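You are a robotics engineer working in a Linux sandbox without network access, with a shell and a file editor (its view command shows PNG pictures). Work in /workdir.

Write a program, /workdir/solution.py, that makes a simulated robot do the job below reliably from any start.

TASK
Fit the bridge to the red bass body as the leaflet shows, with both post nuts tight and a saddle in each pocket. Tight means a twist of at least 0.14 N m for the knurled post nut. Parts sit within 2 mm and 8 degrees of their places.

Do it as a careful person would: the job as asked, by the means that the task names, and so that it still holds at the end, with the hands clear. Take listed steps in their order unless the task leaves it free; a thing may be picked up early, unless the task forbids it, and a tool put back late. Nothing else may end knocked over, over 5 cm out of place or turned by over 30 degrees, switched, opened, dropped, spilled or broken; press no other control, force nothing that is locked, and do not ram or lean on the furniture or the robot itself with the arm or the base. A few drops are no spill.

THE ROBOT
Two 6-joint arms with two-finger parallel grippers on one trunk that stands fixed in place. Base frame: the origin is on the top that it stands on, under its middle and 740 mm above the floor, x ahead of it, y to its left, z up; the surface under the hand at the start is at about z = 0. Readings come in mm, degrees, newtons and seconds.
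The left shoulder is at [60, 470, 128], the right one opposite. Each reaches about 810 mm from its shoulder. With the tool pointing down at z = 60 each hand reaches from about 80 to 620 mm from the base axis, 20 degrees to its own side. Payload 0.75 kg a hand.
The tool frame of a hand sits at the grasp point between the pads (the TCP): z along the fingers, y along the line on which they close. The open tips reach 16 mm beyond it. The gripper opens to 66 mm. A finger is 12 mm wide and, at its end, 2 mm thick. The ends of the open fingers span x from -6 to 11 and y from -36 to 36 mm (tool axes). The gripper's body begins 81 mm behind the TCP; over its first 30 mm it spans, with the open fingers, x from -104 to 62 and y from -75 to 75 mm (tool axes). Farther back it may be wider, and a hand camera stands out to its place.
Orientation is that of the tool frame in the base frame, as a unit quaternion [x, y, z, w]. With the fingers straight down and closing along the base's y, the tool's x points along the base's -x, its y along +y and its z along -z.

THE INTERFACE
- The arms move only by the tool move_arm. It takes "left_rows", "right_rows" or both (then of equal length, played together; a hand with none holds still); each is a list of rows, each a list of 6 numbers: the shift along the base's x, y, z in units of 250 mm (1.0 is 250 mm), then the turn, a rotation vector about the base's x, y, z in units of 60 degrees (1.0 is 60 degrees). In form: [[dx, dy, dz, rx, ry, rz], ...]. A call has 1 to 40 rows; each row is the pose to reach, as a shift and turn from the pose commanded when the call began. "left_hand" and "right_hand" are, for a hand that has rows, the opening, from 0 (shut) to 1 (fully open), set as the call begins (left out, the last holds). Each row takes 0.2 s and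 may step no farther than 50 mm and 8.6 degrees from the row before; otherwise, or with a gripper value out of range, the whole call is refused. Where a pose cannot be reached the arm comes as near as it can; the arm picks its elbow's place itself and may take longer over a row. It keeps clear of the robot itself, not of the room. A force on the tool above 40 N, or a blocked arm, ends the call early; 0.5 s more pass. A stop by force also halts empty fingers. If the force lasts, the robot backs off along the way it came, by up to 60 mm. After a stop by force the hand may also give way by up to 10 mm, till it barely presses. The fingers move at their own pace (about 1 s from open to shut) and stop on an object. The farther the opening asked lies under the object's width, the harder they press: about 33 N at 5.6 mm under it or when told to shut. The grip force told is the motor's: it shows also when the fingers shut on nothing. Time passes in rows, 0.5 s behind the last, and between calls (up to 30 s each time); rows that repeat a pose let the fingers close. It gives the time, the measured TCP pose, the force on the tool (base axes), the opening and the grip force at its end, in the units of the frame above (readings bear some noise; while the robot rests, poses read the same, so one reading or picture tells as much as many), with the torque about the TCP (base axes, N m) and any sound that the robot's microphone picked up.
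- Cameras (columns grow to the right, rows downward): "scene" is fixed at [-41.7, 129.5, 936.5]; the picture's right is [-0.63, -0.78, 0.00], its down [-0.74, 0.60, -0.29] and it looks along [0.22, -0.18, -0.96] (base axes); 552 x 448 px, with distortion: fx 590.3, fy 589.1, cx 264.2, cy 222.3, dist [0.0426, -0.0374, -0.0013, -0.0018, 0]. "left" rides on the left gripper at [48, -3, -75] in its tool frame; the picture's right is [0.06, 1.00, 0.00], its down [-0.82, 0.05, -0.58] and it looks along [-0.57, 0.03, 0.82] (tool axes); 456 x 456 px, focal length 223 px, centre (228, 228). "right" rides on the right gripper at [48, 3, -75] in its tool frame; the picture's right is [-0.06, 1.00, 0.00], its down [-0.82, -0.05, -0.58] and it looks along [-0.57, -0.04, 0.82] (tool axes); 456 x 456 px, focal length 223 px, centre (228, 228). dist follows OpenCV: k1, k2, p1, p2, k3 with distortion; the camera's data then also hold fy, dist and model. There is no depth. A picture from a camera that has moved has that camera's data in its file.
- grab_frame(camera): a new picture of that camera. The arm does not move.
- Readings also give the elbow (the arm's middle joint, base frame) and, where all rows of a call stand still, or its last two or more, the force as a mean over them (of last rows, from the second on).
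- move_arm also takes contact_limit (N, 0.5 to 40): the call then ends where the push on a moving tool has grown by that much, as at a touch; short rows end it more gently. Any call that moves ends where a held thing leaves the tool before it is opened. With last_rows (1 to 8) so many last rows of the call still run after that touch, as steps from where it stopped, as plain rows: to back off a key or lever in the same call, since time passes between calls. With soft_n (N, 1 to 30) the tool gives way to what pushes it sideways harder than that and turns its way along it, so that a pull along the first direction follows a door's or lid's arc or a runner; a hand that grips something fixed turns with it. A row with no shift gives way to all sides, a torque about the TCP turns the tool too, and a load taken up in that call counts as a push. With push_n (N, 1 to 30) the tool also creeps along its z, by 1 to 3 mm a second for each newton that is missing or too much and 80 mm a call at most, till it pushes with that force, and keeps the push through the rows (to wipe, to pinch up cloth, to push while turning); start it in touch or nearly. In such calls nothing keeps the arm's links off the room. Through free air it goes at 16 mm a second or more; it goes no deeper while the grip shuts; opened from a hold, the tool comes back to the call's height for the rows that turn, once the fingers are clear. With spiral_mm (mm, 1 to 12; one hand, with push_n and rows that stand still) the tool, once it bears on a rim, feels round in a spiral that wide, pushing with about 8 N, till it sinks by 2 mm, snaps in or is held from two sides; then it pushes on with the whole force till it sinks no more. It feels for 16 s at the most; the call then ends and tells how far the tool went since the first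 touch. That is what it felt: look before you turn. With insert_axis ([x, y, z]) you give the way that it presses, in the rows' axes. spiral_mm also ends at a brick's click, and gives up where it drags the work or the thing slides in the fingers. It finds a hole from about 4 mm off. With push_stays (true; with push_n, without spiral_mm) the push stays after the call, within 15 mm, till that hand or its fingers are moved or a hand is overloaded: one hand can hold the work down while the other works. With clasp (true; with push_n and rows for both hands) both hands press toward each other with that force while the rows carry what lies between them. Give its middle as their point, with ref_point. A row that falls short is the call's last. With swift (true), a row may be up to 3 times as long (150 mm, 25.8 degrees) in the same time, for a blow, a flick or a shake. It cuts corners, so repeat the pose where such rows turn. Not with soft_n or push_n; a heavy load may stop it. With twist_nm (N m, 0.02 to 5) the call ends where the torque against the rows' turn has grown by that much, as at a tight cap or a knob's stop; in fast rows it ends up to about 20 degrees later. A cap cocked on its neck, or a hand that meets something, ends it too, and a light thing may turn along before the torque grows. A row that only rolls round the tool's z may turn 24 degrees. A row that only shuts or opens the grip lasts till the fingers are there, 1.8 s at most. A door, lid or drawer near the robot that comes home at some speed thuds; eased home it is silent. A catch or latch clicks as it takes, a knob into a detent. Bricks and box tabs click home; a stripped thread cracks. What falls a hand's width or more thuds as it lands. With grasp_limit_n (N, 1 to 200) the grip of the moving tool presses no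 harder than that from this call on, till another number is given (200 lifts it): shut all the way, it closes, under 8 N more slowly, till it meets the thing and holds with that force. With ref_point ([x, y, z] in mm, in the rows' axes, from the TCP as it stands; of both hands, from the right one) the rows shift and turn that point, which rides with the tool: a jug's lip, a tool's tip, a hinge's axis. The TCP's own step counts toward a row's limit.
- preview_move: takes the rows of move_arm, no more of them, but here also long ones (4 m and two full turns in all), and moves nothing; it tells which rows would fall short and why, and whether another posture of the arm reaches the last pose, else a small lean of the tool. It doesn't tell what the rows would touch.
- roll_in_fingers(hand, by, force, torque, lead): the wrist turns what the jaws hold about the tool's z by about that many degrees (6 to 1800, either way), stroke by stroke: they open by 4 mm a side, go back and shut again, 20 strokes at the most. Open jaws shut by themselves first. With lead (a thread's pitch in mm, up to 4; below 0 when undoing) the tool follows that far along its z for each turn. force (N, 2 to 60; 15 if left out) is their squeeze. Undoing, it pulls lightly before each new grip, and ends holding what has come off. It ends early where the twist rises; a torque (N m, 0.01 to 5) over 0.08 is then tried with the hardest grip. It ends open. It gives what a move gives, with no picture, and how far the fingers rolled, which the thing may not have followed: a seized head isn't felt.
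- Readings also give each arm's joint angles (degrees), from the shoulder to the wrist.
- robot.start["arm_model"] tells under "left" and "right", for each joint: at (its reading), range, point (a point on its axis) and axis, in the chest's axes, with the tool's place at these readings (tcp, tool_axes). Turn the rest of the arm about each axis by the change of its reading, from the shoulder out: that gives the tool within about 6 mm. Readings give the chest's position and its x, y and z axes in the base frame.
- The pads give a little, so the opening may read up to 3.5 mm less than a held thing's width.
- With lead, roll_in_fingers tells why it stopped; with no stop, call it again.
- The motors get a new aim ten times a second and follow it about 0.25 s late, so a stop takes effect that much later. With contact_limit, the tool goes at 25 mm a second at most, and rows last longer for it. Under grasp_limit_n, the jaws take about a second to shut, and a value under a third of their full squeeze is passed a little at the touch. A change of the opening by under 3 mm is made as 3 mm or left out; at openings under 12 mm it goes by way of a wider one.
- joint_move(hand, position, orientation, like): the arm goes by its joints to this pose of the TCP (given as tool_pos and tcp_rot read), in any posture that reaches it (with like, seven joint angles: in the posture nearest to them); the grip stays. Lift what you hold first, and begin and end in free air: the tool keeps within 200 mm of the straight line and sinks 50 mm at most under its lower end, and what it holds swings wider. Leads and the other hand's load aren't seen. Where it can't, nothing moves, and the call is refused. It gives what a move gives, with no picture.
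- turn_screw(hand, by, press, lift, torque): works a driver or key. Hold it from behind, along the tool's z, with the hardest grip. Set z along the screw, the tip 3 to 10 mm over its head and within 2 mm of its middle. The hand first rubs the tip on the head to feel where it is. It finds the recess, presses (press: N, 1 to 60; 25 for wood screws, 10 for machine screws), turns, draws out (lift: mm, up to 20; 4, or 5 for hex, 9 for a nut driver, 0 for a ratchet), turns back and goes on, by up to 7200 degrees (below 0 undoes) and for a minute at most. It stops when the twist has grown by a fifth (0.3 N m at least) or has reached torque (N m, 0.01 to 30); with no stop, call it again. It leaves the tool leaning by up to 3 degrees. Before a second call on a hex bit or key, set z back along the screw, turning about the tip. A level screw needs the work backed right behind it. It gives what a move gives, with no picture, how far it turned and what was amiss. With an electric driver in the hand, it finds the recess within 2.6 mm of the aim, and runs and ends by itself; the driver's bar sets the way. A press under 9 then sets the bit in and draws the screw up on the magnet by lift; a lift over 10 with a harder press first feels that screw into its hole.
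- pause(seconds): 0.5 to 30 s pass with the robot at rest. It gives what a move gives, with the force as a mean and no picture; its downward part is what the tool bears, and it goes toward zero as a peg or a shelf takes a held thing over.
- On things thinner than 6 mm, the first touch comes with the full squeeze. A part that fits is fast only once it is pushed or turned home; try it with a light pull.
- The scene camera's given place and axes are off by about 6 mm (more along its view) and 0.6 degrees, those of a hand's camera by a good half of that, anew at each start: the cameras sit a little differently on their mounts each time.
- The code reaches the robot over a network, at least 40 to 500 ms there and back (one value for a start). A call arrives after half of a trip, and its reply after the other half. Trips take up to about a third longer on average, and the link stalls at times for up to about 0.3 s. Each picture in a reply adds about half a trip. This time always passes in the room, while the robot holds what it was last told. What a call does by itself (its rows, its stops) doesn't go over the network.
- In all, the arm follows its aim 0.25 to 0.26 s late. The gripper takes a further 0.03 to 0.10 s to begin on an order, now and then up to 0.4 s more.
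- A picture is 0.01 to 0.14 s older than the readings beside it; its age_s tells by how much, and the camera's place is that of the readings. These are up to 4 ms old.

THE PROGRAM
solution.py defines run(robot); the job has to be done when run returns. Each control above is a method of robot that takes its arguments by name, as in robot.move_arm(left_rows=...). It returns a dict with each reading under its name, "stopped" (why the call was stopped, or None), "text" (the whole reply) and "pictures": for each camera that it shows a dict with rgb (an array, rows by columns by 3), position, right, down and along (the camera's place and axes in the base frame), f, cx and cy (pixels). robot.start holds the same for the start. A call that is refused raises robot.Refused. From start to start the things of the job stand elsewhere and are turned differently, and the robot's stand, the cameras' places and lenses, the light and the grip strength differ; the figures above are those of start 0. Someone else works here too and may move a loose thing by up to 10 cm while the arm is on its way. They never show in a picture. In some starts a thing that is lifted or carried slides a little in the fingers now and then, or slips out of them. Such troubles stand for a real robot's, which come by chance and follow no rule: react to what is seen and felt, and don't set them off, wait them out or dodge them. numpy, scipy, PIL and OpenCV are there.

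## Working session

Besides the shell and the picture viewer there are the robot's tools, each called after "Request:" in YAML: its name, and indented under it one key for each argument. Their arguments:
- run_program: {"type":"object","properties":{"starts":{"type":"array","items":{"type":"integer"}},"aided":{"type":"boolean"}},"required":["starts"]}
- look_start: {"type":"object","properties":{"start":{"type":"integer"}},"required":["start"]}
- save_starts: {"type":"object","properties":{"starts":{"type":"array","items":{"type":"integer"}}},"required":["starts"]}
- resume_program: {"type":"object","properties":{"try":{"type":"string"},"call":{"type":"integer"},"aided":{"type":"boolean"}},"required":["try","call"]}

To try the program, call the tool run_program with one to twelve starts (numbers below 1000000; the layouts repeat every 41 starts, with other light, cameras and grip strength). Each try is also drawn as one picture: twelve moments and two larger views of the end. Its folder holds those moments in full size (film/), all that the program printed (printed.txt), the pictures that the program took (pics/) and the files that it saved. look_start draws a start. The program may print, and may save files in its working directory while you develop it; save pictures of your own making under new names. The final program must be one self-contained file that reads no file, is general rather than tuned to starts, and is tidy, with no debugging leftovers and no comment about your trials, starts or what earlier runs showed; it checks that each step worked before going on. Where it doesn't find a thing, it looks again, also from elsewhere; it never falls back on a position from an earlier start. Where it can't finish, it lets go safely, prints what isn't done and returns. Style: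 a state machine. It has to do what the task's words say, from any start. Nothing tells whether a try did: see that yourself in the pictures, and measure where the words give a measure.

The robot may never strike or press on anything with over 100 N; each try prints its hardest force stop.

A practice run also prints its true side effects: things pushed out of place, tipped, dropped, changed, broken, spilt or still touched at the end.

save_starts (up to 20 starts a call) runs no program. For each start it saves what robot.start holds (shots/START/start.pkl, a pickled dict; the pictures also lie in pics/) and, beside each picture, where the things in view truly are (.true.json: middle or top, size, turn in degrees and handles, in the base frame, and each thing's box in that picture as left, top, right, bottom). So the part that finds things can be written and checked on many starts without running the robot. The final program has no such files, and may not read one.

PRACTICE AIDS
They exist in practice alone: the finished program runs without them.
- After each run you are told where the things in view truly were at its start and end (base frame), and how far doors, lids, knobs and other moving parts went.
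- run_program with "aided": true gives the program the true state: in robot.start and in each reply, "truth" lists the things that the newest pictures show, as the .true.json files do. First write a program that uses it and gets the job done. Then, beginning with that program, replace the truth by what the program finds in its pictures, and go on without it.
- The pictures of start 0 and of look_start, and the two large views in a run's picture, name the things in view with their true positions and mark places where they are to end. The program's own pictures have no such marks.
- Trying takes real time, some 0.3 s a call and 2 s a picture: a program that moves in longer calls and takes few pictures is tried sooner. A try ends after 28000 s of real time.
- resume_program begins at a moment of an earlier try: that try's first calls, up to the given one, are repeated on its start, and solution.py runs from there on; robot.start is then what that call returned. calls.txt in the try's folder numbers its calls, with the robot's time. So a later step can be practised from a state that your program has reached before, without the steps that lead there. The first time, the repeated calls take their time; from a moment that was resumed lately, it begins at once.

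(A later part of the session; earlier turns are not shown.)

View /workdir/tmp/h.png

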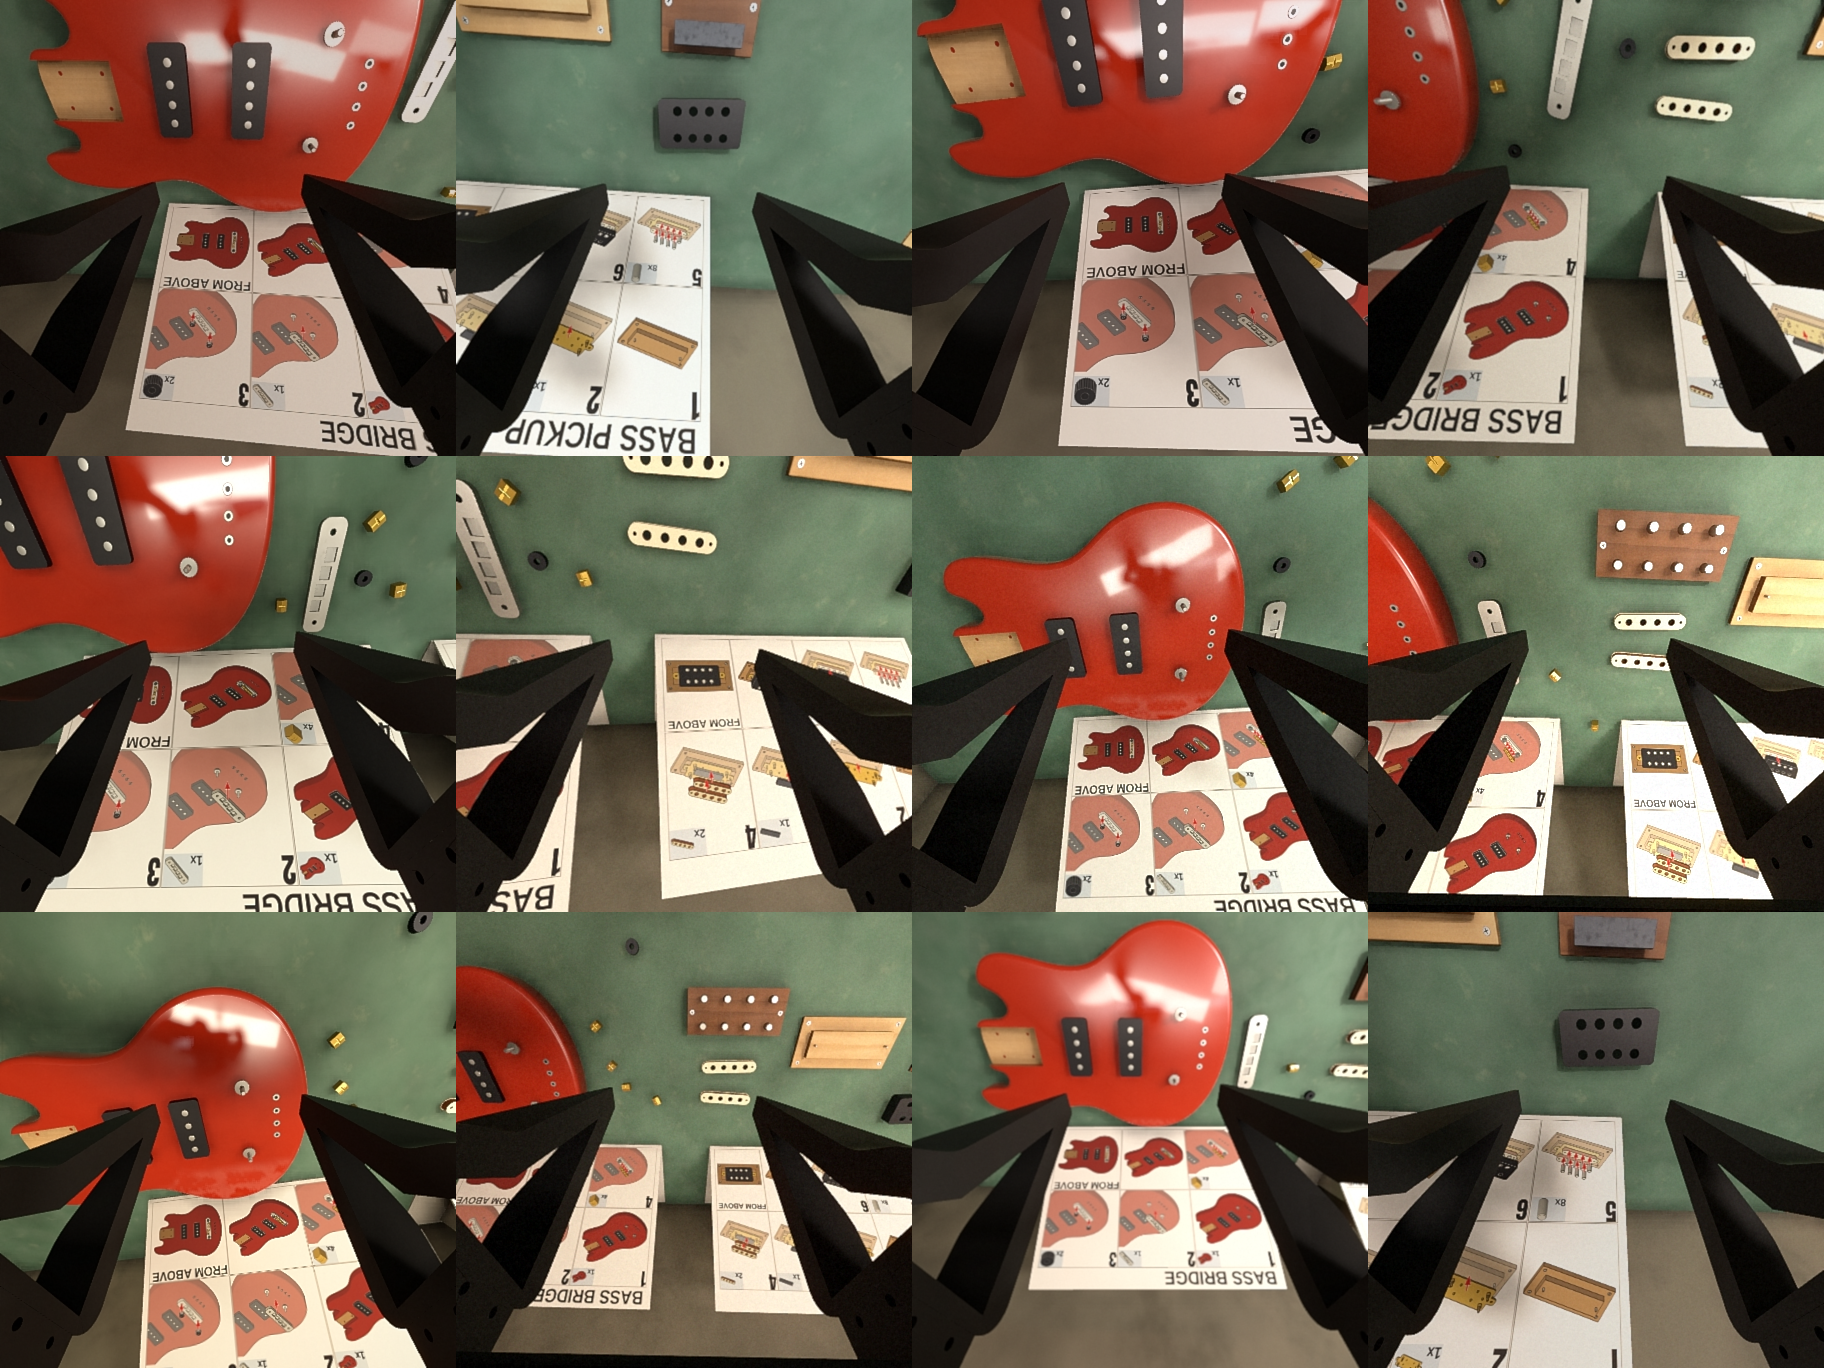

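```bash
cd /workdir; python3 -c "
import cv2,numpy as np
a=cv2.imread('runs/003_start4/pics/000_scene.png')
cv2.imwrite('tmp/a.png',cv2.resize(a,None,fx=2.5,fy=2.5,interpolation=cv2.INTER_CUBIC))
"; ls -R runs; python3 - <<'E'
import pickle,numpy as np,json
for s in range(0,40):
    d=pickle.load(open(f'/workdir/shots/{s}/start.pkl','rb'))
    o=[]
    for h in ['left','right']:
        from scipy.spatial.transform import Rotation as R
        Rm=R.from_quat(d[h+'_tcp_rot']).as_matrix(); p=np.array(d[h+'_tool_pos'])
        c=d['pictures'][h]
        o.append(f"{h[0]} p{np.round(p)} cam{np.round(Rm.T@(c['position']-p),1)} al{np.round(Rm.T@c['along'],2)} rt{np.round(Rm.T@c['right'],2)} f{c['f']} {c['rgb'].shape[:2]}")
    print(s,*o, 'sh',d['arm_model']['left']['point'][1],d['arm_model']['right']['point'][1], d['chest position'])
E
```

```text
runs:
003_start4

runs/003_start4:
pics

runs/003_start4/pics:
000_left.json
000_left.png
000_right.json
000_right.png
000_scene.json
000_scene.png
0 l p[313. 164. 224.] cam[ 47.9  -3.4 -75.4] al[-0.58  0.04  0.82] rt[ 0.06  1.   -0.  ] f222.8 (456, 456) r p[ 332. -118.  224.] cam[ 48.9   4.1 -74.1] al[-0.58 -0.04  0.82] rt[-0.06  1.    0.  ] f222.8 (456, 456) sh [60.0, 470.0, 0.0] [60.0, -470.0, 0.0] [0.1, -0.2, 128.1]
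1 l p[396. 471. 243.] cam[ 48.   -2.6 -75.1] al[-0.57  0.03  0.82] rt[0.06 1.   0.  ] f222.8 (456, 456) r p[ 349. -322.  249.] cam[ 46.7   2.  -74.6] al[-0.57 -0.03  0.82] rt[-0.06  1.    0.  ] f222.8 (456, 456) sh [60.0, 470.0, 0.0] [60.0, -470.0, 0.0] [-0.1, 0.2, 127.9]
2 l p[342.  86. 254.] cam[ 47.8  -2.8 -75.4] al[-0.57  0.03  0.82] rt[ 0.06  1.   -0.  ] f222.8 (456, 456) r p[ 348. -232.  248.] cam[ 48.9   4.1 -74.4] al[-0.57 -0.04  0.82] rt[-0.06  1.    0.  ] f222.8 (456, 456) sh [60.0, 470.0, 0.0] [60.0, -470.0, 0.0] [0.2, -0.2, 127.8]
3 l p[288.  -1. 223.] cam[ 48.   -2.8 -75.2] al[-0.58  0.03  0.82] rt[0.06 1.   0.  ] f222.8 (456, 456) r p[ 377. -359.  225.] cam[ 49.    3.  -74.4] al[-0.57 -0.04  0.82] rt[-0.06  1.    0.  ] f222.8 (456, 456) sh [60.0, 470.0, 0.0] [60.0, -470.0, 0.0] [0.2, -0.2, 127.8]
4 l p[337. 246. 225.] cam[ 47.9  -3.  -75.3] al[-0.57  0.04  0.82] rt[ 0.06  1.   -0.  ] f222.8 (456, 456) r p[349. -56. 223.] cam[ 49.4   3.4 -74.5] al[-0.57 -0.03  0.82] rt[-0.06  1.    0.  ] f222.8 (456, 456) sh [60.0, 470.0, 0.0] [60.0, -470.0, 0.0] [-0.0, 0.0, 127.9]
5 l p[273.  94. 282.] cam[ 47.9  -2.9 -75.4] al[-0.57  0.04  0.82] rt[ 0.06  1.   -0.  ] f222.8 (456, 456) r p[ 329. -125.  224.] cam[ 46.7   3.4 -74.6] al[-0.57 -0.04  0.82] rt[-0.06  1.    0.  ] f222.8 (456, 456) sh [60.0, 470.0, 0.0] [60.0, -470.0, 0.0] [0.0, -0.1, 128.0]
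6 l p[351.  32. 223.] cam[ 48.3  -2.7 -75.1] al[-0.57  0.04  0.82] rt[0.06 1.   0.  ] f222.8 (456, 456) r p[ 328. -258.  287.] cam[ 46.9   3.6 -74.4] al[-0.58 -0.03  0.82] rt[-0.06  1.   -0.  ] f222.8 (456, 456) sh [60.0, 470.0, 0.0] [60.0, -470.0, 0.0] [0.1, -0.0, 127.8]
7 l p[328. 130. 224.] cam[ 47.7  -2.9 -75.5] al[-0.57  0.03  0.82] rt[0.06 1.   0.  ] f222.8 (456, 456) r p[ 299. -188.  261.] cam[ 49.3   2.6 -74.5] al[-0.57 -0.04  0.82] rt[-0.06  1.    0.  ] f222.8 (456, 456) sh [60.0, 470.0, 0.0] [60.0, -470.0, 0.0] [-0.0, -0.1, 128.1]
8 l p[342.  83. 224.] cam[ 47.8  -2.7 -75.1] al[-0.57  0.03  0.82] rt[ 0.06  1.   -0.  ] f222.8 (456, 456) r p[ 303. -182.  296.] cam[ 47.9   2.  -74.3] al[-0.57 -0.04  0.82] rt[-0.06  1.    0.  ] f222.8 (456, 456) sh [60.0, 470.0, 0.0] [60.0, -470.0, 0.0] [0.1, 0.0, 127.9]
9 l p[304. 287. 332.] cam[ 47.7  -3.1 -74.9] al[-0.57  0.04  0.82] rt[ 0.06  1.   -0.  ] f222.8 (456, 456) r p[288. -14. 223.] cam[ 47.6   1.9 -74.5] al[-0.57 -0.03  0.82] rt[-0.06  1.   -0.  ] f222.8 (456, 456) sh [60.0, 470.0, 0.0] [60.0, -470.0, 0.0] [-0.1, 0.1, 128.0]
10 l p[396. 471. 290.] cam[ 48.   -3.1 -75.2] al[-0.57  0.03  0.82] rt[ 0.06  1.   -0.  ] f222.8 (456, 456) r p[ 355. -388.  296.] cam[ 49.2   1.8 -74.3] al[-0.57 -0.03  0.82] rt[-0.06  1.   -0.  ] f222.8 (456, 456) sh [60.0, 470.0, 0.0] [60.0, -470.0, 0.0] [0.0, 0.0, 128.1]
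11 l p[397. 470. 276.] cam[ 47.6  -2.9 -75.2] al[-0.57  0.04  0.82] rt[0.06 1.   0.  ] f222.8 (456, 456) r p[ 351. -345.  281.] cam[ 48.2   1.9 -74.5] al[-0.57 -0.03  0.82] rt[-0.06  1.    0.  ] f222.8 (456, 456) sh [60.0, 470.0, 0.0] [60.0, -470.0, 0.0] [-0.1, -0.1, 127.9]
12 l p[366. 200. 225.] cam[ 47.9  -3.  -75.2] al[-0.57  0.04  0.82] rt[ 0.06  1.   -0.  ] f222.8 (456, 456) r p[ 336. -106.  223.] cam[ 46.4   1.7 -74.5] al[-0.57 -0.03  0.82] rt[-0.06  1.   -0.  ] f222.8 (456, 456) sh [60.0, 470.0, 0.0] [60.0, -470.0, 0.0] [-0.0, -0.1, 127.9]
13 l p[396. 470. 203.] cam[ 48.4  -3.  -75.2] al[-0.57  0.03  0.82] rt[0.06 1.   0.  ] f222.8 (456, 456) r p[ 293. -299.  350.] cam[ 48.    4.6 -74.4] al[-0.57 -0.04  0.82] rt[-0.06  1.    0.  ] f222.8 (456, 456) sh [60.0, 470.0, 0.0] [60.0, -470.0, 0.0] [0.1, -0.0, 127.9]
14 l p[301. 186. 276.] cam[ 47.9  -2.8 -75.2] al[-0.57  0.03  0.82] rt[0.06 1.   0.  ] f222.8 (456, 456) r p[346. -68. 223.] cam[ 46.7   2.7 -74.5] al[-0.57 -0.03  0.82] rt[-0.06  1.    0.  ] f222.8 (456, 456) sh [60.0, 470.0, 0.0] [60.0, -470.0, 0.0] [0.0, -0.1, 127.9]
15 l p[349.  46. 223.] cam[ 47.8  -2.9 -75.5] al[-0.58  0.03  0.82] rt[0.06 1.   0.  ] f222.8 (456, 456) r p[ 380. -246.  225.] cam[ 48.7   4.1 -74.7] al[-0.57 -0.03  0.82] rt[-0.06  1.   -0.  ] f222.8 (456, 456) sh [60.0, 470.0, 0.0] [60.0, -470.0, 0.0] [0.0, 0.1, 128.0]
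16 l p[368. 197. 224.] cam[ 47.8  -2.8 -75.1] al[-0.57  0.03  0.82] rt[ 0.06  1.   -0.  ] f222.8 (456, 456) r p[ 330. -123.  224.] cam[ 46.8   2.9 -74.4] al[-0.57 -0.04  0.82] rt[-0.06  1.    0.  ] f222.8 (456, 456) sh [60.0, 470.0, 0.0] [60.0, -470.0, 0.0] [0.1, 0.1, 128.2]
17 l p[396. 469. 245.] cam[ 47.7  -2.7 -75. ] al[-0.58  0.04  0.82] rt[0.06 1.   0.  ] f222.8 (456, 456) r p[ 365. -411.  250.] cam[ 46.8   3.7 -74.6] al[-0.58 -0.03  0.82] rt[-0.06  1.   -0.  ] f222.8 (456, 456) sh [60.0, 470.0, 0.0] [60.0, -470.0, 0.0] [0.1, -0.0, 127.9]
18 l p[396. 470. 262.] cam[ 48.2  -2.9 -75.3] al[-0.57  0.03  0.82] rt[0.06 1.   0.  ] f222.8 (456, 456) r p[ 324. -345.  268.] cam[ 46.1   3.1 -74.4] al[-0.57 -0.04  0.82] rt[-0.06  1.    0.  ] f222.8 (456, 456) sh [60.0, 470.0, 0.0] [60.0, -470.0, 0.0] [-0.0, 0.0, 127.9]
19 l p[321. 145. 224.] cam[ 47.6  -3.2 -75.2] al[-0.57  0.04  0.82] rt[ 0.06  1.   -0.  ] f222.8 (456, 456) r p[ 320. -147.  254.] cam[ 47.5   4.1 -74.5] al[-0.57 -0.04  0.82] rt[-0.06  1.    0.  ] f222.8 (456, 456) sh [60.0, 470.0, 0.0] [60.0, -470.0, 0.0] [-0.1, -0.0, 128.0]
20 l p[335. 108. 267.] cam[ 47.9  -2.9 -75. ] al[-0.57  0.03  0.82] rt[ 0.06  1.   -0.  ] f222.8 (456, 456) r p[ 304. -180.  283.] cam[ 46.7   2.8 -74.5] al[-0.57 -0.04  0.82] rt[-0.06  1.    0.  ] f222.8 (456, 456) sh [60.0, 470.0, 0.0] [60.0, -470.0, 0.0] [0.2, -0.0, 128.0]
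21 l p[288.  12. 223.] cam[ 47.9  -2.6 -75.2] al[-0.57  0.03  0.82] rt[0.06 1.   0.  ] f222.8 (456, 456) r p[ 346. -421.  278.] cam[ 49.2   4.1 -74.1] al[-0.57 -0.03  0.82] rt[-0.06  1.   -0.  ] f222.8 (456, 456) sh [60.0, 470.0, 0.0] [60.0, -470.0, 0.0] [-0.0, -0.0, 128.0]
22 l p[288.  26. 267.] cam[ 47.8  -2.9 -75.1] al[-0.57  0.03  0.82] rt[ 0.06  1.   -0.  ] f222.8 (456, 456) r p[ 276. -314.  342.] cam[ 48.5   3.6 -74.2] al[-0.57 -0.03  0.82] rt[-0.06  1.   -0.  ] f222.8 (456, 456) sh [60.0, 470.0, 0.0] [60.0, -470.0, 0.0] [-0.1, -0.1, 128.2]
23 l p[354. 221. 225.] cam[ 47.7  -2.9 -75.1] al[-0.57  0.04  0.82] rt[ 0.06  1.   -0.  ] f222.8 (456, 456) r p[346. -71. 223.] cam[ 48.7   1.8 -74.1] al[-0.57 -0.04  0.82] rt[-0.06  1.    0.  ] f222.8 (456, 456) sh [60.0, 470.0, 0.0] [60.0, -470.0, 0.0] [-0.2, -0.0, 128.0]
24 l p[345.  69. 223.] cam[ 47.9  -3.1 -75.1] al[-0.57  0.04  0.82] rt[0.06 1.   0.  ] f222.8 (456, 456) r p[ 357. -311.  286.] cam[ 48.9   4.7 -74. ] al[-0.58 -0.04  0.82] rt[-0.06  1.    0.  ] f222.8 (456, 456) sh [60.0, 470.0, 0.0] [60.0, -470.0, 0.0] [-0.1, 0.0, 128.0]
25 l p[350.  34. 223.] cam[ 47.9  -3.  -75.3] al[-0.57  0.03  0.82] rt[ 0.06  1.   -0.  ] f222.8 (456, 456) r p[ 344. -287.  226.] cam[ 46.8   3.  -74.5] al[-0.57 -0.03  0.82] rt[-0.06  1.   -0.  ] f222.8 (456, 456) sh [60.0, 470.0, 0.0] [60.0, -470.0, 0.0] [-0.0, -0.1, 127.9]
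26 l p[351.  32. 222.] cam[ 47.8  -2.8 -75.3] al[-0.57  0.03  0.82] rt[0.06 1.   0.  ] f222.8 (456, 456) r p[ 384. -430.  299.] cam[ 49.2   2.3 -74.4] al[-0.57 -0.04  0.82] rt[-0.06  1.    0.  ] f222.8 (456, 456) sh [60.0, 470.0, 0.0] [60.0, -470.0, 0.0] [-0.0, -0.1, 127.7]
27 l p[288.   4. 222.] cam[ 47.9  -3.  -75.2] al[-0.57  0.03  0.82] rt[0.06 1.   0.  ] f222.8 (456, 456) r p[ 289. -303.  332.] cam[ 48.5   3.9 -74.6] al[-0.57 -0.04  0.82] rt[-0.06  1.    0.  ] f222.8 (456, 456) sh [60.0, 470.0, 0.0] [60.0, -470.0, 0.0] [0.1, -0.0, 128.1]
28 l p[366. 323. 264.] cam[ 47.5  -2.8 -75.1] al[-0.57  0.03  0.82] rt[0.06 1.   0.  ] f222.8 (456, 456) r p[286. -40. 271.] cam[ 49.2   2.4 -74.2] al[-0.57 -0.04  0.82] rt[-0.06  1.    0.  ] f222.8 (456, 456) sh [60.0, 470.0, 0.0] [60.0, -470.0, 0.0] [-0.1, 0.1, 128.0]
29 l p[298. 191. 275.] cam[ 48.  -3. -75.] al[-0.57  0.03  0.82] rt[0.06 1.   0.  ] f222.8 (456, 456) r p[278. -77. 267.] cam[ 48.4   3.9 -74.5] al[-0.57 -0.04  0.82] rt[-0.06  1.    0.  ] f222.8 (456, 456) sh [60.0, 470.0, 0.0] [60.0, -470.0, 0.0] [-0.1, 0.1, 128.0]
30 l p[331. 121. 224.] cam[ 48.2  -2.6 -75.1] al[-0.57  0.03  0.82] rt[0.06 1.   0.  ] f222.8 (456, 456) r p[ 321. -145.  224.] cam[ 48.5   3.9 -74.6] al[-0.57 -0.04  0.82] rt[-0.06  1.    0.  ] f222.8 (456, 456) sh [60.0, 470.0, 0.0] [60.0, -470.0, 0.0] [0.1, 0.0, 128.0]
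31 l p[368. 197. 224.] cam[ 47.7  -3.  -75. ] al[-0.57  0.04  0.82] rt[ 0.06  1.   -0.  ] f222.8 (456, 456) r p[345. -72. 223.] cam[ 47.3   2.5 -74.7] al[-0.57 -0.04  0.82] rt[-0.06  1.    0.  ] f222.8 (456, 456) sh [60.0, 470.0, 0.0] [60.0, -470.0, 0.0] [0.0, -0.1, 127.9]
32 l p[314. 161. 225.] cam[ 47.9  -3.1 -75.2] al[-0.57  0.03  0.82] rt[0.06 1.   0.  ] f222.8 (456, 456) r p[344. -78. 249.] cam[ 47.6   4.1 -74.6] al[-0.57 -0.04  0.82] rt[-0.06  1.    0.  ] f222.8 (456, 456) sh [60.0, 470.0, 0.0] [60.0, -470.0, 0.0] [0.0, 0.0, 128.1]
33 l p[360. 293. 283.] cam[ 47.9  -2.9 -75.3] al[-0.57  0.03  0.82] rt[0.06 1.   0.  ] f222.8 (456, 456) r p[350. -42. 223.] cam[ 47.5   1.8 -73.4] al[-0.57 -0.04  0.82] rt[-0.06  1.    0.  ] f222.8 (456, 456) sh [60.0, 470.0, 0.0] [60.0, -470.0, 0.0] [-0.1, 0.0, 127.9]
34 l p[397. 470. 302.] cam[ 48.   -3.  -75.1] al[-0.57  0.03  0.82] rt[ 0.06  1.   -0.  ] f222.8 (456, 456) r p[ 378. -420.  308.] cam[ 48.1   4.  -74.5] al[-0.57 -0.04  0.82] rt[-0.06  1.   -0.  ] f222.8 (456, 456) sh [60.0, 470.0, 0.0] [60.0, -470.0, 0.0] [0.0, 0.1, 128.1]
35 l p[287.  11. 223.] cam[ 47.7  -3.1 -75.3] al[-0.57  0.04  0.82] rt[ 0.06  1.   -0.  ] f222.8 (456, 456) r p[ 362. -319.  255.] cam[ 49.1   3.  -74.6] al[-0.57 -0.03  0.82] rt[-0.06  1.   -0.  ] f222.8 (456, 456) sh [60.0, 470.0, 0.0] [60.0, -470.0, 0.0] [-0.0, -0.0, 128.0]
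36 l p[287.  21. 223.] cam[ 47.9  -3.1 -75. ] al[-0.57  0.04  0.82] rt[ 0.06  1.   -0.  ] f222.8 (456, 456) r p[ 314. -276.  262.] cam[ 47.7   3.8 -74.4] al[-0.58 -0.03  0.82] rt[-0.06  1.   -0.  ] f222.8 (456, 456) sh [60.0, 470.0, 0.0] [60.0, -470.0, 0.0] [0.2, 0.1, 127.9]
37 l p[273. 225. 321.] cam[ 47.9  -3.2 -75. ] al[-0.57  0.04  0.82] rt[ 0.06  1.   -0.  ] f222.8 (456, 456) r p[344. -78. 224.] cam[ 46.9   4.1 -74.5] al[-0.57 -0.03  0.82] rt[-0.06  1.    0.  ] f222.8 (456, 456) sh [60.0, 470.0, 0.0] [60.0, -470.0, 0.0] [-0.0, 0.0, 128.1]
38 l p[288.  14. 223.] cam[ 48.   -2.8 -75.2] al[-0.57  0.03  0.82] rt[0.06 1.   0.  ] f222.8 (456, 456) r p[ 398. -367.  245.] cam[ 48.1   1.5 -74.8] al[-0.57 -0.03  0.82] rt[-0.06  1.    0.  ] f222.8 (456, 456) sh [60.0, 470.0, 0.0] [60.0, -470.0, 0.0] [0.1, -0.0, 128.1]
39 l p[396. 471. 268.] cam[ 47.8  -3.1 -75. ] al[-0.58  0.03  0.82] rt[0.06 1.   0.  ] f222.8 (456, 456) r p[ 353. -444.  273.] cam[ 47.9   4.  -74.5] al[-0.57 -0.04  0.82] rt[-0.06  1.    0.  ] f222.8 (456, 456) sh [60.0, 470.0, 0.0] [60.0, -470.0, 0.0] [0.0, 0.1, 127.9]
```

View /workdir/tmp/a.png

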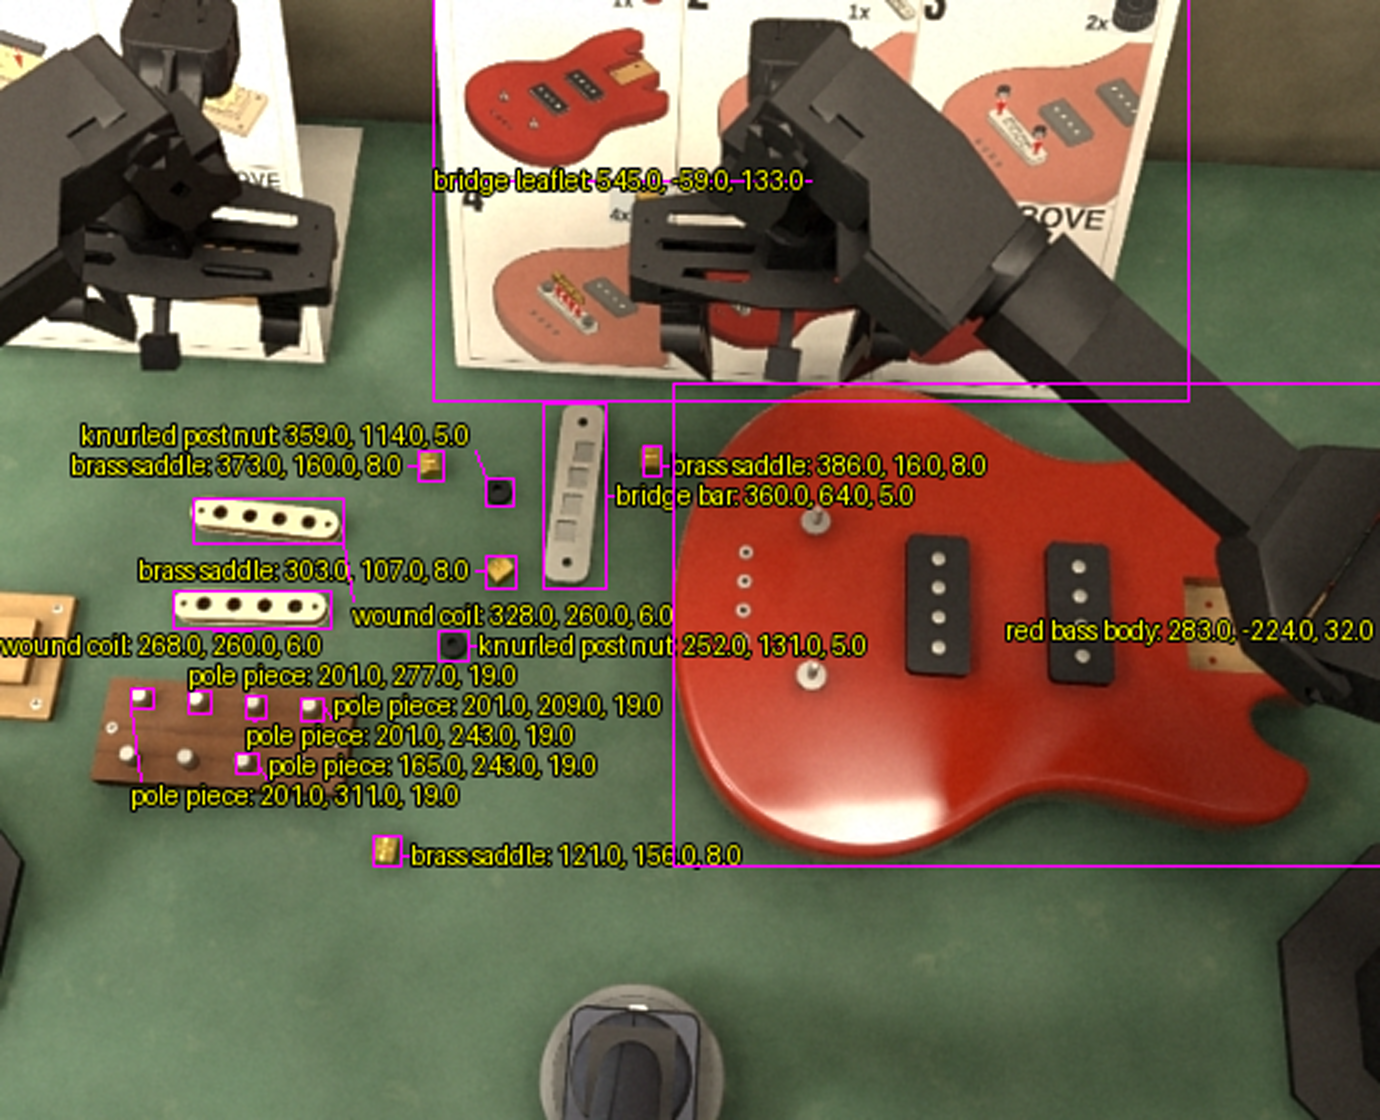

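```bash
cd /workdir; mkdir -p dev; cat > dev/base0.py <<'E'
import numpy as np, pickle, time, os
from scipy.spatial.transform import Rotation as Rot
DOWN=np.array([[-1.,0,0],[0,1,0],[0,0,-1]])
def rz(d): return Rot.from_euler('z',d,degrees=True).as_matrix()
def ry(d): return Rot.from_euler('y',d,degrees=True).as_matrix()
def rx(d): return Rot.from_euler('x',d,degrees=True).as_matrix()
class Bot:
    def __init__(s,robot):
        s.r=robot; s.last=robot.start; s.log=[]
    def pose(s,h):
        return np.array(s.last[h+'_tool_pos'],float), Rot.from_quat(s.last[h+'_tcp_rot']).as_matrix()
    def call(s,name,tag='',**k):
        t=time.time()
        o=getattr(s.r,name)(**k)
        s.log.append((name,tag,k,o))
        if 'left_tool_pos' in o: s.last=o
        return o
    def go(s,h,p,R=None,hand=None,step=30,hold=0,tag='',**k):
        p0,R0=s.pose(h)
        R=R0 if R is None else R
        return s.rel(h,np.array(p)-p0,Rot.from_matrix(R@R0.T).as_rotvec(degrees=True),hand,step,hold,tag,**k)
    def rel(s,h,d,w=(0,0,0),hand=None,step=30,hold=0,tag='',**k):
        d=np.array(d,float); w=np.array(w,float)
        n=int(max(1,np.ceil(np.linalg.norm(d)/step),np.ceil(np.linalg.norm(w)/8)))
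        rows=[list(np.r_[d/250,w/60]*min(1,(i+1)/n)) for i in range(n+hold)]
        k[h+'_rows']=rows
        if hand is not None: k[h+'_hand']=hand
        o=s.call('move_arm',tag,**k)
        return o
    def show(s,h,tag=''):
        p,R=s.pose(h); o=s.last
        print(tag,h,'t',o['clock'],'p',p,'rv',np.round(Rot.from_matrix(R@DOWN.T).as_rotvec(degrees=True),2),'F',o[h+'_wrist_force'],'T',o[h+'_wrist_torque'],'w',o[h+'_width'],o[h+'_gripper_force'],o['stopped'],list(o.get('pictures',{})))
    def save(s):
        pickle.dump((s.r.start,s.log),open('log.pkl','wb'))
E
cat > dev/e1.py <<'E'
def run(robot):
    b=Bot(robot)
    print(os.getcwd(), os.listdir('.'), os.path.exists('/workdir/dev'))
    print([m for m in dir(robot) if not m.startswith('_')])
    try:
        t=time.time()
        o=b.go('right',[330,-130,200],ry(-25)@DOWN); print(o['text']); print(time.time()-t, o.keys()); print(o.get('truth'))
        b.go('right',[380,-190,150],ry(-20)@DOWN); b.show('right')
        b.go('right',[400,-60,200],ry(-20)@DOWN); b.show('right')
        b.go('right',[380,50,130],ry(-20)@DOWN); b.show('right')
        b.go('right',[283,-100,140],DOWN); b.show('right')
        b.go('right',[283,-100,110],rz(-90)@DOWN); b.show('right')
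        b.go('right',[233,-100,90],rz(-90)@DOWN); b.show('right')
        b.go('right',[233,-200,200],DOWN); b.show('right')
        b.go('left',[360,64,120],DOWN); b.show('left')
        b.go('left',[360,64,50],DOWN); b.show('left')
        b.go('left',[303,107,45],DOWN); b.show('left')
        b.go('left',[303,107,30],rz(-45)@DOWN); b.show('left')
        b.go('left',[252,131,30],rz(-45)@DOWN); b.show('left')
        t=time.time(); o=b.call('grab_frame',camera='left'); print(time.time()-t,o.keys(),o['text'])
        t=time.time(); o=b.call('pause',seconds=0.5); print(time.time()-t,o.keys(),o['text'])
        t=time.time(); o=b.call('preview_move',left_rows=[[1.5,-1,0,0,0,0]]); print(time.time()-t,o.keys(),o['text'])
    finally:
        b.save()
E
cat dev/base0.py dev/e1.py > solution.py
```

```text
(no output)
```

Request:
run_program:
  starts: [4]
  aided: true

```text
start 4: the program ran to its end; ended at 26 s after 16 calls; force stops 0; side effects: none; picture: runs/004_start4/film.png
truly, at the start (base frame, mm): bridge bar middle [360.0, 64.0, 5.0], turned -91.0 degrees; brass saddle middle [386.0, 16.0, 8.0], turned 92.0 degrees; brass saddle middle [303.0, 107.0, 8.0], turned 45.0 degrees; brass saddle middle [121.0, 156.0, 8.0], turned 85.0 degrees; brass saddle middle [373.0, 160.0, 8.0], turned -76.0 degrees; knurled post nut middle [252.0, 131.0, 5.0], turned -58.0 degrees; knurled post nut middle [359.0, 114.0, 5.0], turned 101.0 degrees; wound coil middle [328.0, 260.0, 6.0], turned -93.0 degrees; wound coil middle [268.0, 260.0, 6.0], turned -88.0 degrees; bridge leaflet middle [545.0, -59.0, 133.0], turned -90.0 degrees; pole piece middle [201.0, 243.0, 19.0], turned 90.0 degrees; pole piece middle [201.0, 277.0, 19.0], turned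 90.0 degrees; pole piece middle [201.0, 209.0, 19.0], turned 90.0 degrees; red bass body middle [283.0, -224.0, 32.0], turned -90.0 degrees; pole piece middle [201.0, 311.0, 19.0], turned 90.0 degrees; pole piece middle [165.0, 243.0, 19.0], turned 90.0 degrees
truly, at the end (base frame, mm): bridge bar middle [360.0, 63.0, 5.0], turned -91.0 degrees; brass saddle middle [386.0, 16.0, 8.0], turned 92.0 degrees; brass saddle middle [303.0, 107.0, 8.0], turned 45.0 degrees; brass saddle middle [121.0, 156.0, 8.0], turned 85.0 degrees; brass saddle middle [373.0, 160.0, 8.0], turned -76.0 degrees; knurled post nut middle [252.0, 131.0, 5.0], turned -58.0 degrees; knurled post nut middle [359.0, 114.0, 5.0], turned 101.0 degrees; pole piece middle [201.0, 209.0, 19.0], turned 90.0 degrees; pole piece middle [165.0, 209.0, 19.0], turned 90.0 degrees; pole piece middle [201.0, 243.0, 19.0], turned 90.0 degrees; wound coil middle [268.0, 260.0, 6.0], turned -88.0 degrees; pole piece middle [165.0, 243.0, 19.0], turned 90.0 degrees; wound coil middle [328.0, 260.0, 6.0], turned -93.0 degrees; pole piece middle [201.0, 277.0, 19.0], turned 90.0 degrees; pole piece middle [165.0, 277.0, 19.0], turned 90.0 degrees; red bass body middle [283.0, -224.0, 32.0], turned -90.0 degrees
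.6  118.8] rv [  0.38  -1.78 -89.67] F [0.9, 0.3, 3.5] T [-0.15, 0.19, -0.03] w 66.0 0.0 None []
 right t 13.0 p [232.2 -99.3  82.1] rv [ -1.15  -1.02 -89.83] F [4.3, 9.3, -0.4] T [-0.2, 0.01, 0.05] w 66.0 0.0 None []
 right t 16.1 p [ 232.5 -199.9  199.9] rv [-1.15  2.75 -0.8 ] F [1.1, 0.8, -4.2] T [0.18, -0.09, -0.02] w 66.0 0.0 None []
 left t 18.4 p [357.4  67.3 119.3] rv [0.23 0.   0.11] F [-7.8, 9.1, -1.8] T [-0.13, -0.16, -0.04] w 66.0 0.0 None []
 left t 19.7 p [361.8  62.   54. ] rv [-0.23 -0.23  0.11] F [0.1, -1.4, 3.9] T [0.2, 0.07, 0.02] w 66.0 0.0 None []
 left t 21.0 p [304.9 108.4  34.4] rv [ 0.92  0.8  -0.23] F [5.7, -9.6, -2.7] T [0.17, 0.02, -0.06] w 66.0 0.1 None []
 left t 22.9 p [301.2 106.7  30.3] rv [ -0.82   0.94 -44.77] F [5.8, -8.1, -1.8] T [0.21, 0.05, -0.11] w 66.0 0.1 None []
 left t 24.1 p [252.  129.3  31.7] rv [ -0.24   0.12 -45.28] F [4.6, -8.1, -2.9] T [0.12, 0.12, 0.03] w 66.0 0.1 None []
0.6109592914581299 dict_keys(['stopped', 'text', 'taken', 'truth', 'pictures']) taken
0.5345778465270996 dict_keys(['stopped', 'text', 'clock', 'left_tool_pos', 'left_tcp_rot', 'left_wrist_force', 'left_mean force', 'left_wrist_torque', 'left_width', 'left_gripper_force', 'left_joint angles', 'left_elbow', 'right_tool_pos', 'right_tcp_rot', 'right_wrist_force', 'right_mean force', 'right_wrist_torque', 'right_width', 'right_gripper_force', 'right_joint angles', 'right_elbow', 'chest position', 'chest axes', 'truth', 'pictures']) clock: 25.8
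left_tool_pos: [251.7, 130.2, 31.7]
left_tcp_rot: [0.384, 0.923, -0.002, -0.001]
left_wrist_force: [4.9, -7.9, -3.1]
left_mean force: [5.05, -8.25, -2.5]
left_wrist_torque: [0.14, 0.17, 0.02]
left_width: 66.0
left_gripper_force: 0.1
left_joint angles: [60.5, 16.3, 0.0, 107.7, 0.3, 56.0, 15.0]
left_elbow: [130.1, 347.1, 399.0]
right_tool_pos: [233.0, -199.4, 202.5]
right_tcp_rot: [0.002, 1.0, -0.007, -0.022]
right_wrist_force: [2.0, 2.5, -1.7]
right_mean force: [1.31, 2.41, -2.17]
right_wrist_torque: [0.05, -0.05, -0.01]
right_width: 66.0
right_gripper_force: 0.1
right_joint angles: [56.4, -5.6, 0.0, 101.5, 1.7, 86.3, 56.5]
right_elbow: [77.1, -444.9, 432.1]
chest position: [-0.0, 0.0, 127.9]
chest axes: [[1.0, 0.0, 0.0], [0.0, 1.0, 0.0], [0.0, 0.0, 1.0]]
0.16330265998840332 dict_keys(['stopped', 'text', 'left hand would fall short', 'truth', 'pictures']) left hand would fall short: row 1 (row 1: the arm is stretched; short by 230.0 mm and 0.0 degrees; no clear posture reaches the last pose from here)
```

```bash
cd /workdir; ls -R runs/004_start4 | head -50; cut -c1-400 runs/004_start4/printed.txt | head -40; cat runs/004_start4/calls.txt | cut -c1-200
```

```text
runs/004_start4:
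calls.txt
film
film.png
log.pkl
pics
printed.txt
solution.py

runs/004_start4/film:
00_0s.png
01_0s.png
02_7s.png
03_7s.png
04_12s.png
05_12s.png
06_18s.png
07_18s.png
08_24s.png
09_24s.png
10_26s.png
11_26s.png

runs/004_start4/pics:
000_left.json
000_left.png
000_right.json
000_right.png
000_scene.json
000_scene.png
018_left.json
018_left.png
/workdir/runs/004_start4 ['.link', 'solution.py', 'printed.txt', 'pics'] True
['Refused', 'start']
clock: 1.4
left_tool_pos: [337.3, 246.6, 225.2]
left_tcp_rot: [0.002, 1.0, 0.004, -0.005]
left_wrist_force: [0.5, -0.4, 0.6]
left_wrist_torque: [-0.01, 0.1, 0.0]
left_width: 66.0
left_gripper_force: 0.0
left_joint angles: [38.9, -0.1, 0.0, 90.7, 0.0, 90.2, 38.7]
left_elbow: [105.9, 433.0, 427.8]
right_tool_pos: [329.4, -128.8, 198.0]
right_tcp_rot: [-0.003, 0.978, -0.004, 0.21]
right_wrist_force: [4.6, 8.4, 2.0]
right_wrist_torque: [-0.07, 0.09, -0.06]
right_width: 66.0
right_gripper_force: 0.1
right_joint angles: [61.3, 6.5, 0.0, 91.1, -22.4, 72.0, 65.9]
right_elbow: [105.0, -388.1, 419.0]
right joints allow a turn about the tool's z of: [110.0, -240.0]
chest position: [-0.0, 0.0, 127.9]
chest axes: [[1.0, 0.0, 0.0], [0.0, 1.0, 0.0], [0.0, 0.0, 1.0]]
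0.5898878574371338 dict_keys(['stopped', 'text', 'clock', 'left_tool_pos', 'left_tcp_rot', 'left_wrist_force', 'left_wrist_torque', 'left_width', 'left_gripper_force', 'left_joint angles', 'left_elbow', 'right_tool_pos', 'right_tcp_rot', 'right_wrist_force', 'right_wrist_torque', 'right_width', 'right_gripper_force', 'right_joint angles', 'right_elbow', "right joints allow a turn about the tool's 
[{'name': 'bridge bar', 'centre': [360.0, 64.0, 5.0], 'size': [28.0, 126.0, 10.0], 'yaw': -91.0, 'tilt': 0, 'foot_top_z': [0.0, 10.0]}, {'name': 'brass saddle', 'centre': [386.0, 16.0, 8.0], 'size': [12.0, 14.0, 15.0], 'yaw': 92.0, 'tilt': 0, 'foot_top_z': [0.0, 15.0]}, {'name': 'brass saddle', 'centre': [303.0, 107.0, 8.0], 'size': [12.0, 14.0, 15.0], 'yaw': 45.0, 'tilt': 0, 'foot_top_z': [0.0, 1
 right t 3.1 p [ 378.9 -191.8  151.5] rv [  0.12 -20.73   0.  ] F [6.7, 6.7, 1.3] T [-0.22, 0.07, -0.04] w 66.0 0.1 None []
 right t 4.8 p [401.7 -62.2 202.8] rv [  0.35 -20.04   0.  ] F [-6.5, -10.0, -3.7] T [0.07, -0.14, 0.04] w 66.0 0.1 None []
 right t 6.5 p [378.4  48.  130.5] rv [  0.23 -19.92   0.  ] F [-2.8, -5.4, -0.6] T [0.12, 0.0, 0.03] w 66.0 0.0 None []
 right t 8.7 p [ 283.8 -100.3  136.7] rv [-1.03 -0.34 -0.46] F [5.4, 10.5, 1.5] T [-0.23, 0.07, -0.01] w 66.0 0.1 None []
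 right t 11.8 p [ 283.2 -101.6  118.8] rv [  0.38  -1.78 -89.67] F [0.9, 0.3, 3.5] T [-0.15, 0.19, -0.03] w 66.0 0.0 None []
 right t 13.0 p [232.2 -99.3  82.1] rv [ -1.15  -1.02 -89.83] F [4.3, 9.3, -0.4] T [-0.2, 0.01, 0.05] w 66.0 0.0 None []
 right t 16.1 p [ 232.5 -199.9  199.9] rv [-1.15  2.75 -0.8 ] F [1.1, 0.8, -4.2] T [0.18, -0.09, -0.02] w 66.0 0.0 None []
 left t 18.4 p [357.4  67.3 119.3] rv [0.23 0.   0.11] F [-7.8, 9.1, -1.8] T [-0.13, -0.16, -0.04] w 66.0 0.0 None []
 left t 19.7 p [361.8  62.   54. ] rv [-0.23 -0.23  0.11] F [0.1, -1.4, 3.9] T [0.2, 0.07, 0.02] w 66.0 0.0 None []
 left t 21.0 p [304.9 108.4  34.4] rv [ 0.92  0.8  -0.23] F [5.7, -9.6, -2.7] T [0.17, 0.02, -0.06] w 66.0 0.1 None []
 left t 22.9 p [301.2 106.7  30.3] rv [ -0.82   0.94 -44.77] F [5.8, -8.1, -1.8] T [0.21, 0.05, -0.11] w 66.0 0.1 None []
 left t 24.1 p [252.  129.3  31.7] rv [ -0.24   0.12 -45.28] F [4.6, -8.1, -2.9] T [0.12, 0.12, 0.03] w 66.0 0.1 None []
0.6109592914581299 dict_keys(['stopped', 'text', 'taken', 'truth', 'pictures']) taken
0.5345778465270996 dict_keys(['stopped', 'text', 'clock', 'left_tool_pos', 'left_tcp_rot', 'left_wrist_force', 'left_mean force', 'left_wrist_torque', 'left_width', 'left_gripper_force', 'left_joint angles', 'left_elbow', 'right_tool_pos', 'right_tcp_rot', 'right_wrist_force', 'right_mean force', 'right_wrist_torque', 'right_width', 'right_gripper_force', 'right_joint angles', 'right_elbow', 'ches
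left_tool_pos: [251.7, 130.2, 31.7]
left_tcp_rot: [0.384, 0.923, -0.002, -0.001]
1 1.4 s move_arm
2 3.1 s move_arm
3 4.8 s move_arm
4 6.5 s move_arm
5 8.7 s move_arm
6 11.8 s move_arm
7 13.0 s move_arm
8 16.1 s move_arm
9 18.4 s move_arm
10 19.7 s move_arm
11 21.0 s move_arm
12 22.9 s move_arm
13 24.1 s move_arm
14 24.4 s grab_frame
15 25.8 s pause
16 26.1 s preview_move
```

```bash
cd /workdir; cat >> dev/base0.py <<'E'
    def snap(s,h,tag=''):
        s.call('pause',seconds=0.5)
        o=s.call('grab_frame',tag,camera=h)
        s.show(h if h!='scene' else 'right',tag)
        return o['pictures'][h]
E
cat > dev/e1.py <<'E'
def run(robot):
    b=Bot(robot)
    try:
        b.go('right',[400,-190,150],ry(-10)@DOWN); b.snap('right')
        b.go('right',[400,-190,230],ry(-10)@DOWN)
        b.go('right',[450,-180,230],ry(-10)@DOWN); b.snap('right')
        b.go('right',[440,-60,230],ry(-10)@DOWN); b.snap('right')
        b.go('right',[400,-60,150],ry(-10)@DOWN); b.snap('right')
        b.go('right',[390,60,140],ry(-15)@DOWN); b.snap('right')
        b.go('right',[283,-100,150],DOWN); b.snap('right')
        b.go('right',[333,-100,100],DOWN); b.snap('right')
        b.go('right',[283,-100,130],rz(-90)@DOWN); b.snap('right')
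        b.go('right',[233,-100,100],rz(-90)@DOWN); b.snap('right')
        b.go('right',[233,-200,200],DOWN); b.snap('right')
        b.go('left',[360,64,120],DOWN); b.snap('left')
        b.go('left',[380,64,50],DOWN); b.snap('left')
        b.go('left',[360,64,50],rz(-90)@DOWN); b.snap('left')
        b.go('left',[360,40,40],rz(-90)@DOWN); b.snap('left')
        b.go('left',[303,107,45],DOWN); b.snap('left')
        b.go('left',[303,107,30],rz(-45)@DOWN); b.snap('left')
        b.go('left',[252,131,30],rz(-45)@DOWN); b.snap('left')
        b.go('left',[252,131,20],rz(-45)@DOWN); b.snap('left')
    finally:
        b.save()
E
cat dev/base0.py dev/e1.py > solution.py
```

```text
(no output)
```

Request:
run_program:
  starts: [4]
  aided: true

```text
start 4: the program ran to its end; ended at 62 s after 55 calls; force stops 0; side effects: none; picture: runs/005_start4/film.png
truly, at the start (base frame, mm): bridge bar middle [360.0, 64.0, 5.0], turned -91.0 degrees; brass saddle middle [386.0, 16.0, 8.0], turned 92.0 degrees; brass saddle middle [303.0, 107.0, 8.0], turned 45.0 degrees; brass saddle middle [121.0, 156.0, 8.0], turned 85.0 degrees; brass saddle middle [373.0, 160.0, 8.0], turned -76.0 degrees; knurled post nut middle [252.0, 131.0, 5.0], turned -58.0 degrees; knurled post nut middle [359.0, 114.0, 5.0], turned 101.0 degrees; wound coil middle [328.0, 260.0, 6.0], turned -93.0 degrees; wound coil middle [268.0, 260.0, 6.0], turned -88.0 degrees; bridge leaflet middle [545.0, -59.0, 133.0], turned -90.0 degrees; pole piece middle [201.0, 243.0, 19.0], turned 90.0 degrees; pole piece middle [201.0, 277.0, 19.0], turned 90.0 degrees; pole piece middle [201.0, 209.0, 19.0], turned 90.0 degrees; red bass body middle [283.0, -224.0, 32.0], turned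 -90.0 degrees; pole piece middle [201.0, 311.0, 19.0], turned 90.0 degrees; pole piece middle [165.0, 243.0, 19.0], turned 90.0 degrees
truly, at the end (base frame, mm): bridge bar middle [360.0, 64.0, 5.0], turned -91.0 degrees; brass saddle middle [386.0, 16.0, 8.0], turned 92.0 degrees; brass saddle middle [303.0, 107.0, 8.0], turned 45.0 degrees; brass saddle middle [121.0, 156.0, 8.0], turned 85.0 degrees; brass saddle middle [373.0, 160.0, 8.0], turned -76.0 degrees; knurled post nut middle [252.0, 131.0, 5.0], turned -58.0 degrees; knurled post nut middle [359.0, 114.0, 5.0], turned 101.0 degrees; pole piece middle [201.0, 209.0, 19.0], turned 90.0 degrees; pole piece middle [165.0, 209.0, 19.0], turned 90.0 degrees; pole piece middle [201.0, 243.0, 19.0], turned 90.0 degrees; wound coil middle [268.0, 260.0, 6.0], turned -88.0 degrees; pole piece middle [165.0, 243.0, 19.0], turned 90.0 degrees; wound coil middle [328.0, 260.0, 6.0], turned -93.0 degrees; pole piece middle [201.0, 277.0, 19.0], turned 90.0 degrees; pole piece middle [165.0, 277.0, 19.0], turned 90.0 degrees; red bass body middle [283.0, -224.0, 32.0], turned -90.0 degrees
 right t 3.1 p [ 397.9 -190.9  148.2] rv [-0.34 -9.4   0.11] F [8.6, 6.8, 1.3] T [-0.11, 0.17, -0.05] w 66.0 0.1 None []
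 right t 7.1 p [ 449.5 -180.8  239.7] rv [  0.92 -10.67  -0.34] F [-8.4, -6.6, -4.7] T [0.12, -0.15, -0.02] w 66.0 0.1 None []
 right t 10.3 p [441.9 -72.2 234.2] rv [  0.69 -10.91   0.57] F [-0.6, -0.3, 2.2] T [0.19, -0.07, 0.07] w 66.0 0.2 None []
 right t 13.3 p [399.3 -63.6 134.9] rv [-1.84 -8.95 -0.11] F [7.7, 12.0, 1.1] T [0.01, 0.05, -0.01] w 66.0 0.1 None []
 right t 16.4 p [390.8  23.8 146.4] rv [  0.57 -13.78   0.11] F [-3.4, -6.7, -1.1] T [0.21, -0.05, 0.05] w 66.0 0.0 None []
 right t 20.0 p [ 286.2 -101.2  147. ] rv [-0.8   0.   -0.34] F [5.2, 8.9, -0.6] T [0.03, -0.01, 0.0] w 66.0 0.1 None []
 right t 22.9 p [ 329.5 -103.   107.5] rv [ 0.46 -0.46 -0.34] F [-3.9, -4.6, 0.5] T [-0.23, 0.08, 0.0] w 66.0 0.0 None []
 right t 27.5 p [285.9 -96.9 121.8] rv [ -1.53  -1.53 -89.5 ] F [4.8, 6.9, -1.5] T [0.23, 0.0, -0.02] w 66.0 0.2 None []
 right t 30.2 p [234.1 -99.4 103.3] rv [  0.25  -0.38 -90.  ] F [4.2, 9.7, -0.7] T [-0.22, 0.09, 0.02] w 66.0 0.1 None []
 right t 34.8 p [ 232.3 -200.   200.8] rv [-0.69  2.64 -0.46] F [1.8, 3.2, -2.9] T [0.21, -0.14, -0.03] w 66.0 0.1 None []
 left t 38.7 p [359.3  65.1 117.2] rv [0.23 0.   0.  ] F [-7.4, 8.9, -2.0] T [-0.1, -0.18, -0.03] w 66.0 0.2 None []
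 left t 41.6 p [380.4  62.5  54.3] rv [-0.23 -0.34  0.23] F [0.3, -0.3, 2.3] T [0.16, 0.06, 0.0] w 66.0 0.1 None []
 left t 46.3 p [359.9  68.1  35.4] rv [ -0.38   2.8  -89.98] F [7.7, -11.1, -2.6] T [0.12, 0.05, 0.01] w 66.0 0.1 None []
 left t 48.7 p [356.1  38.7  50.1] rv [ -0.51  -1.27 -90.16] F [-6.9, 9.4, -0.1] T [-0.19, -0.07, -0.01] w 66.0 0.0 None []
 left t 53.4 p [306.1 108.6  39.4] rv [2.64 0.46 0.  ] F [7.3, -9.3, -3.1] T [0.2, 0.08, -0.03] w 66.0 0.0 None []
 left t 56.8 p [301.9 105.5  29.7] rv [ -1.06   1.18 -44.81] F [5.2, -8.5, -3.2] T [0.16, 0.13, 0.03] w 66.0 0.0 None []
 left t 59.5 p [252.7 131.6  32.9] rv [ -0.24   0.   -45.39] F [5.3, -8.2, -3.0] T [0.14, 0.14, 0.05] w 66.0 0.1 None []
 left t 62.0 p [253.7 129.2  30.2] rv [ -0.71  -1.06 -44.66] F [0.1, 0.1, 4.3] T [0.15, 0.12, 0.02] w 66.0 0.1 None []
```

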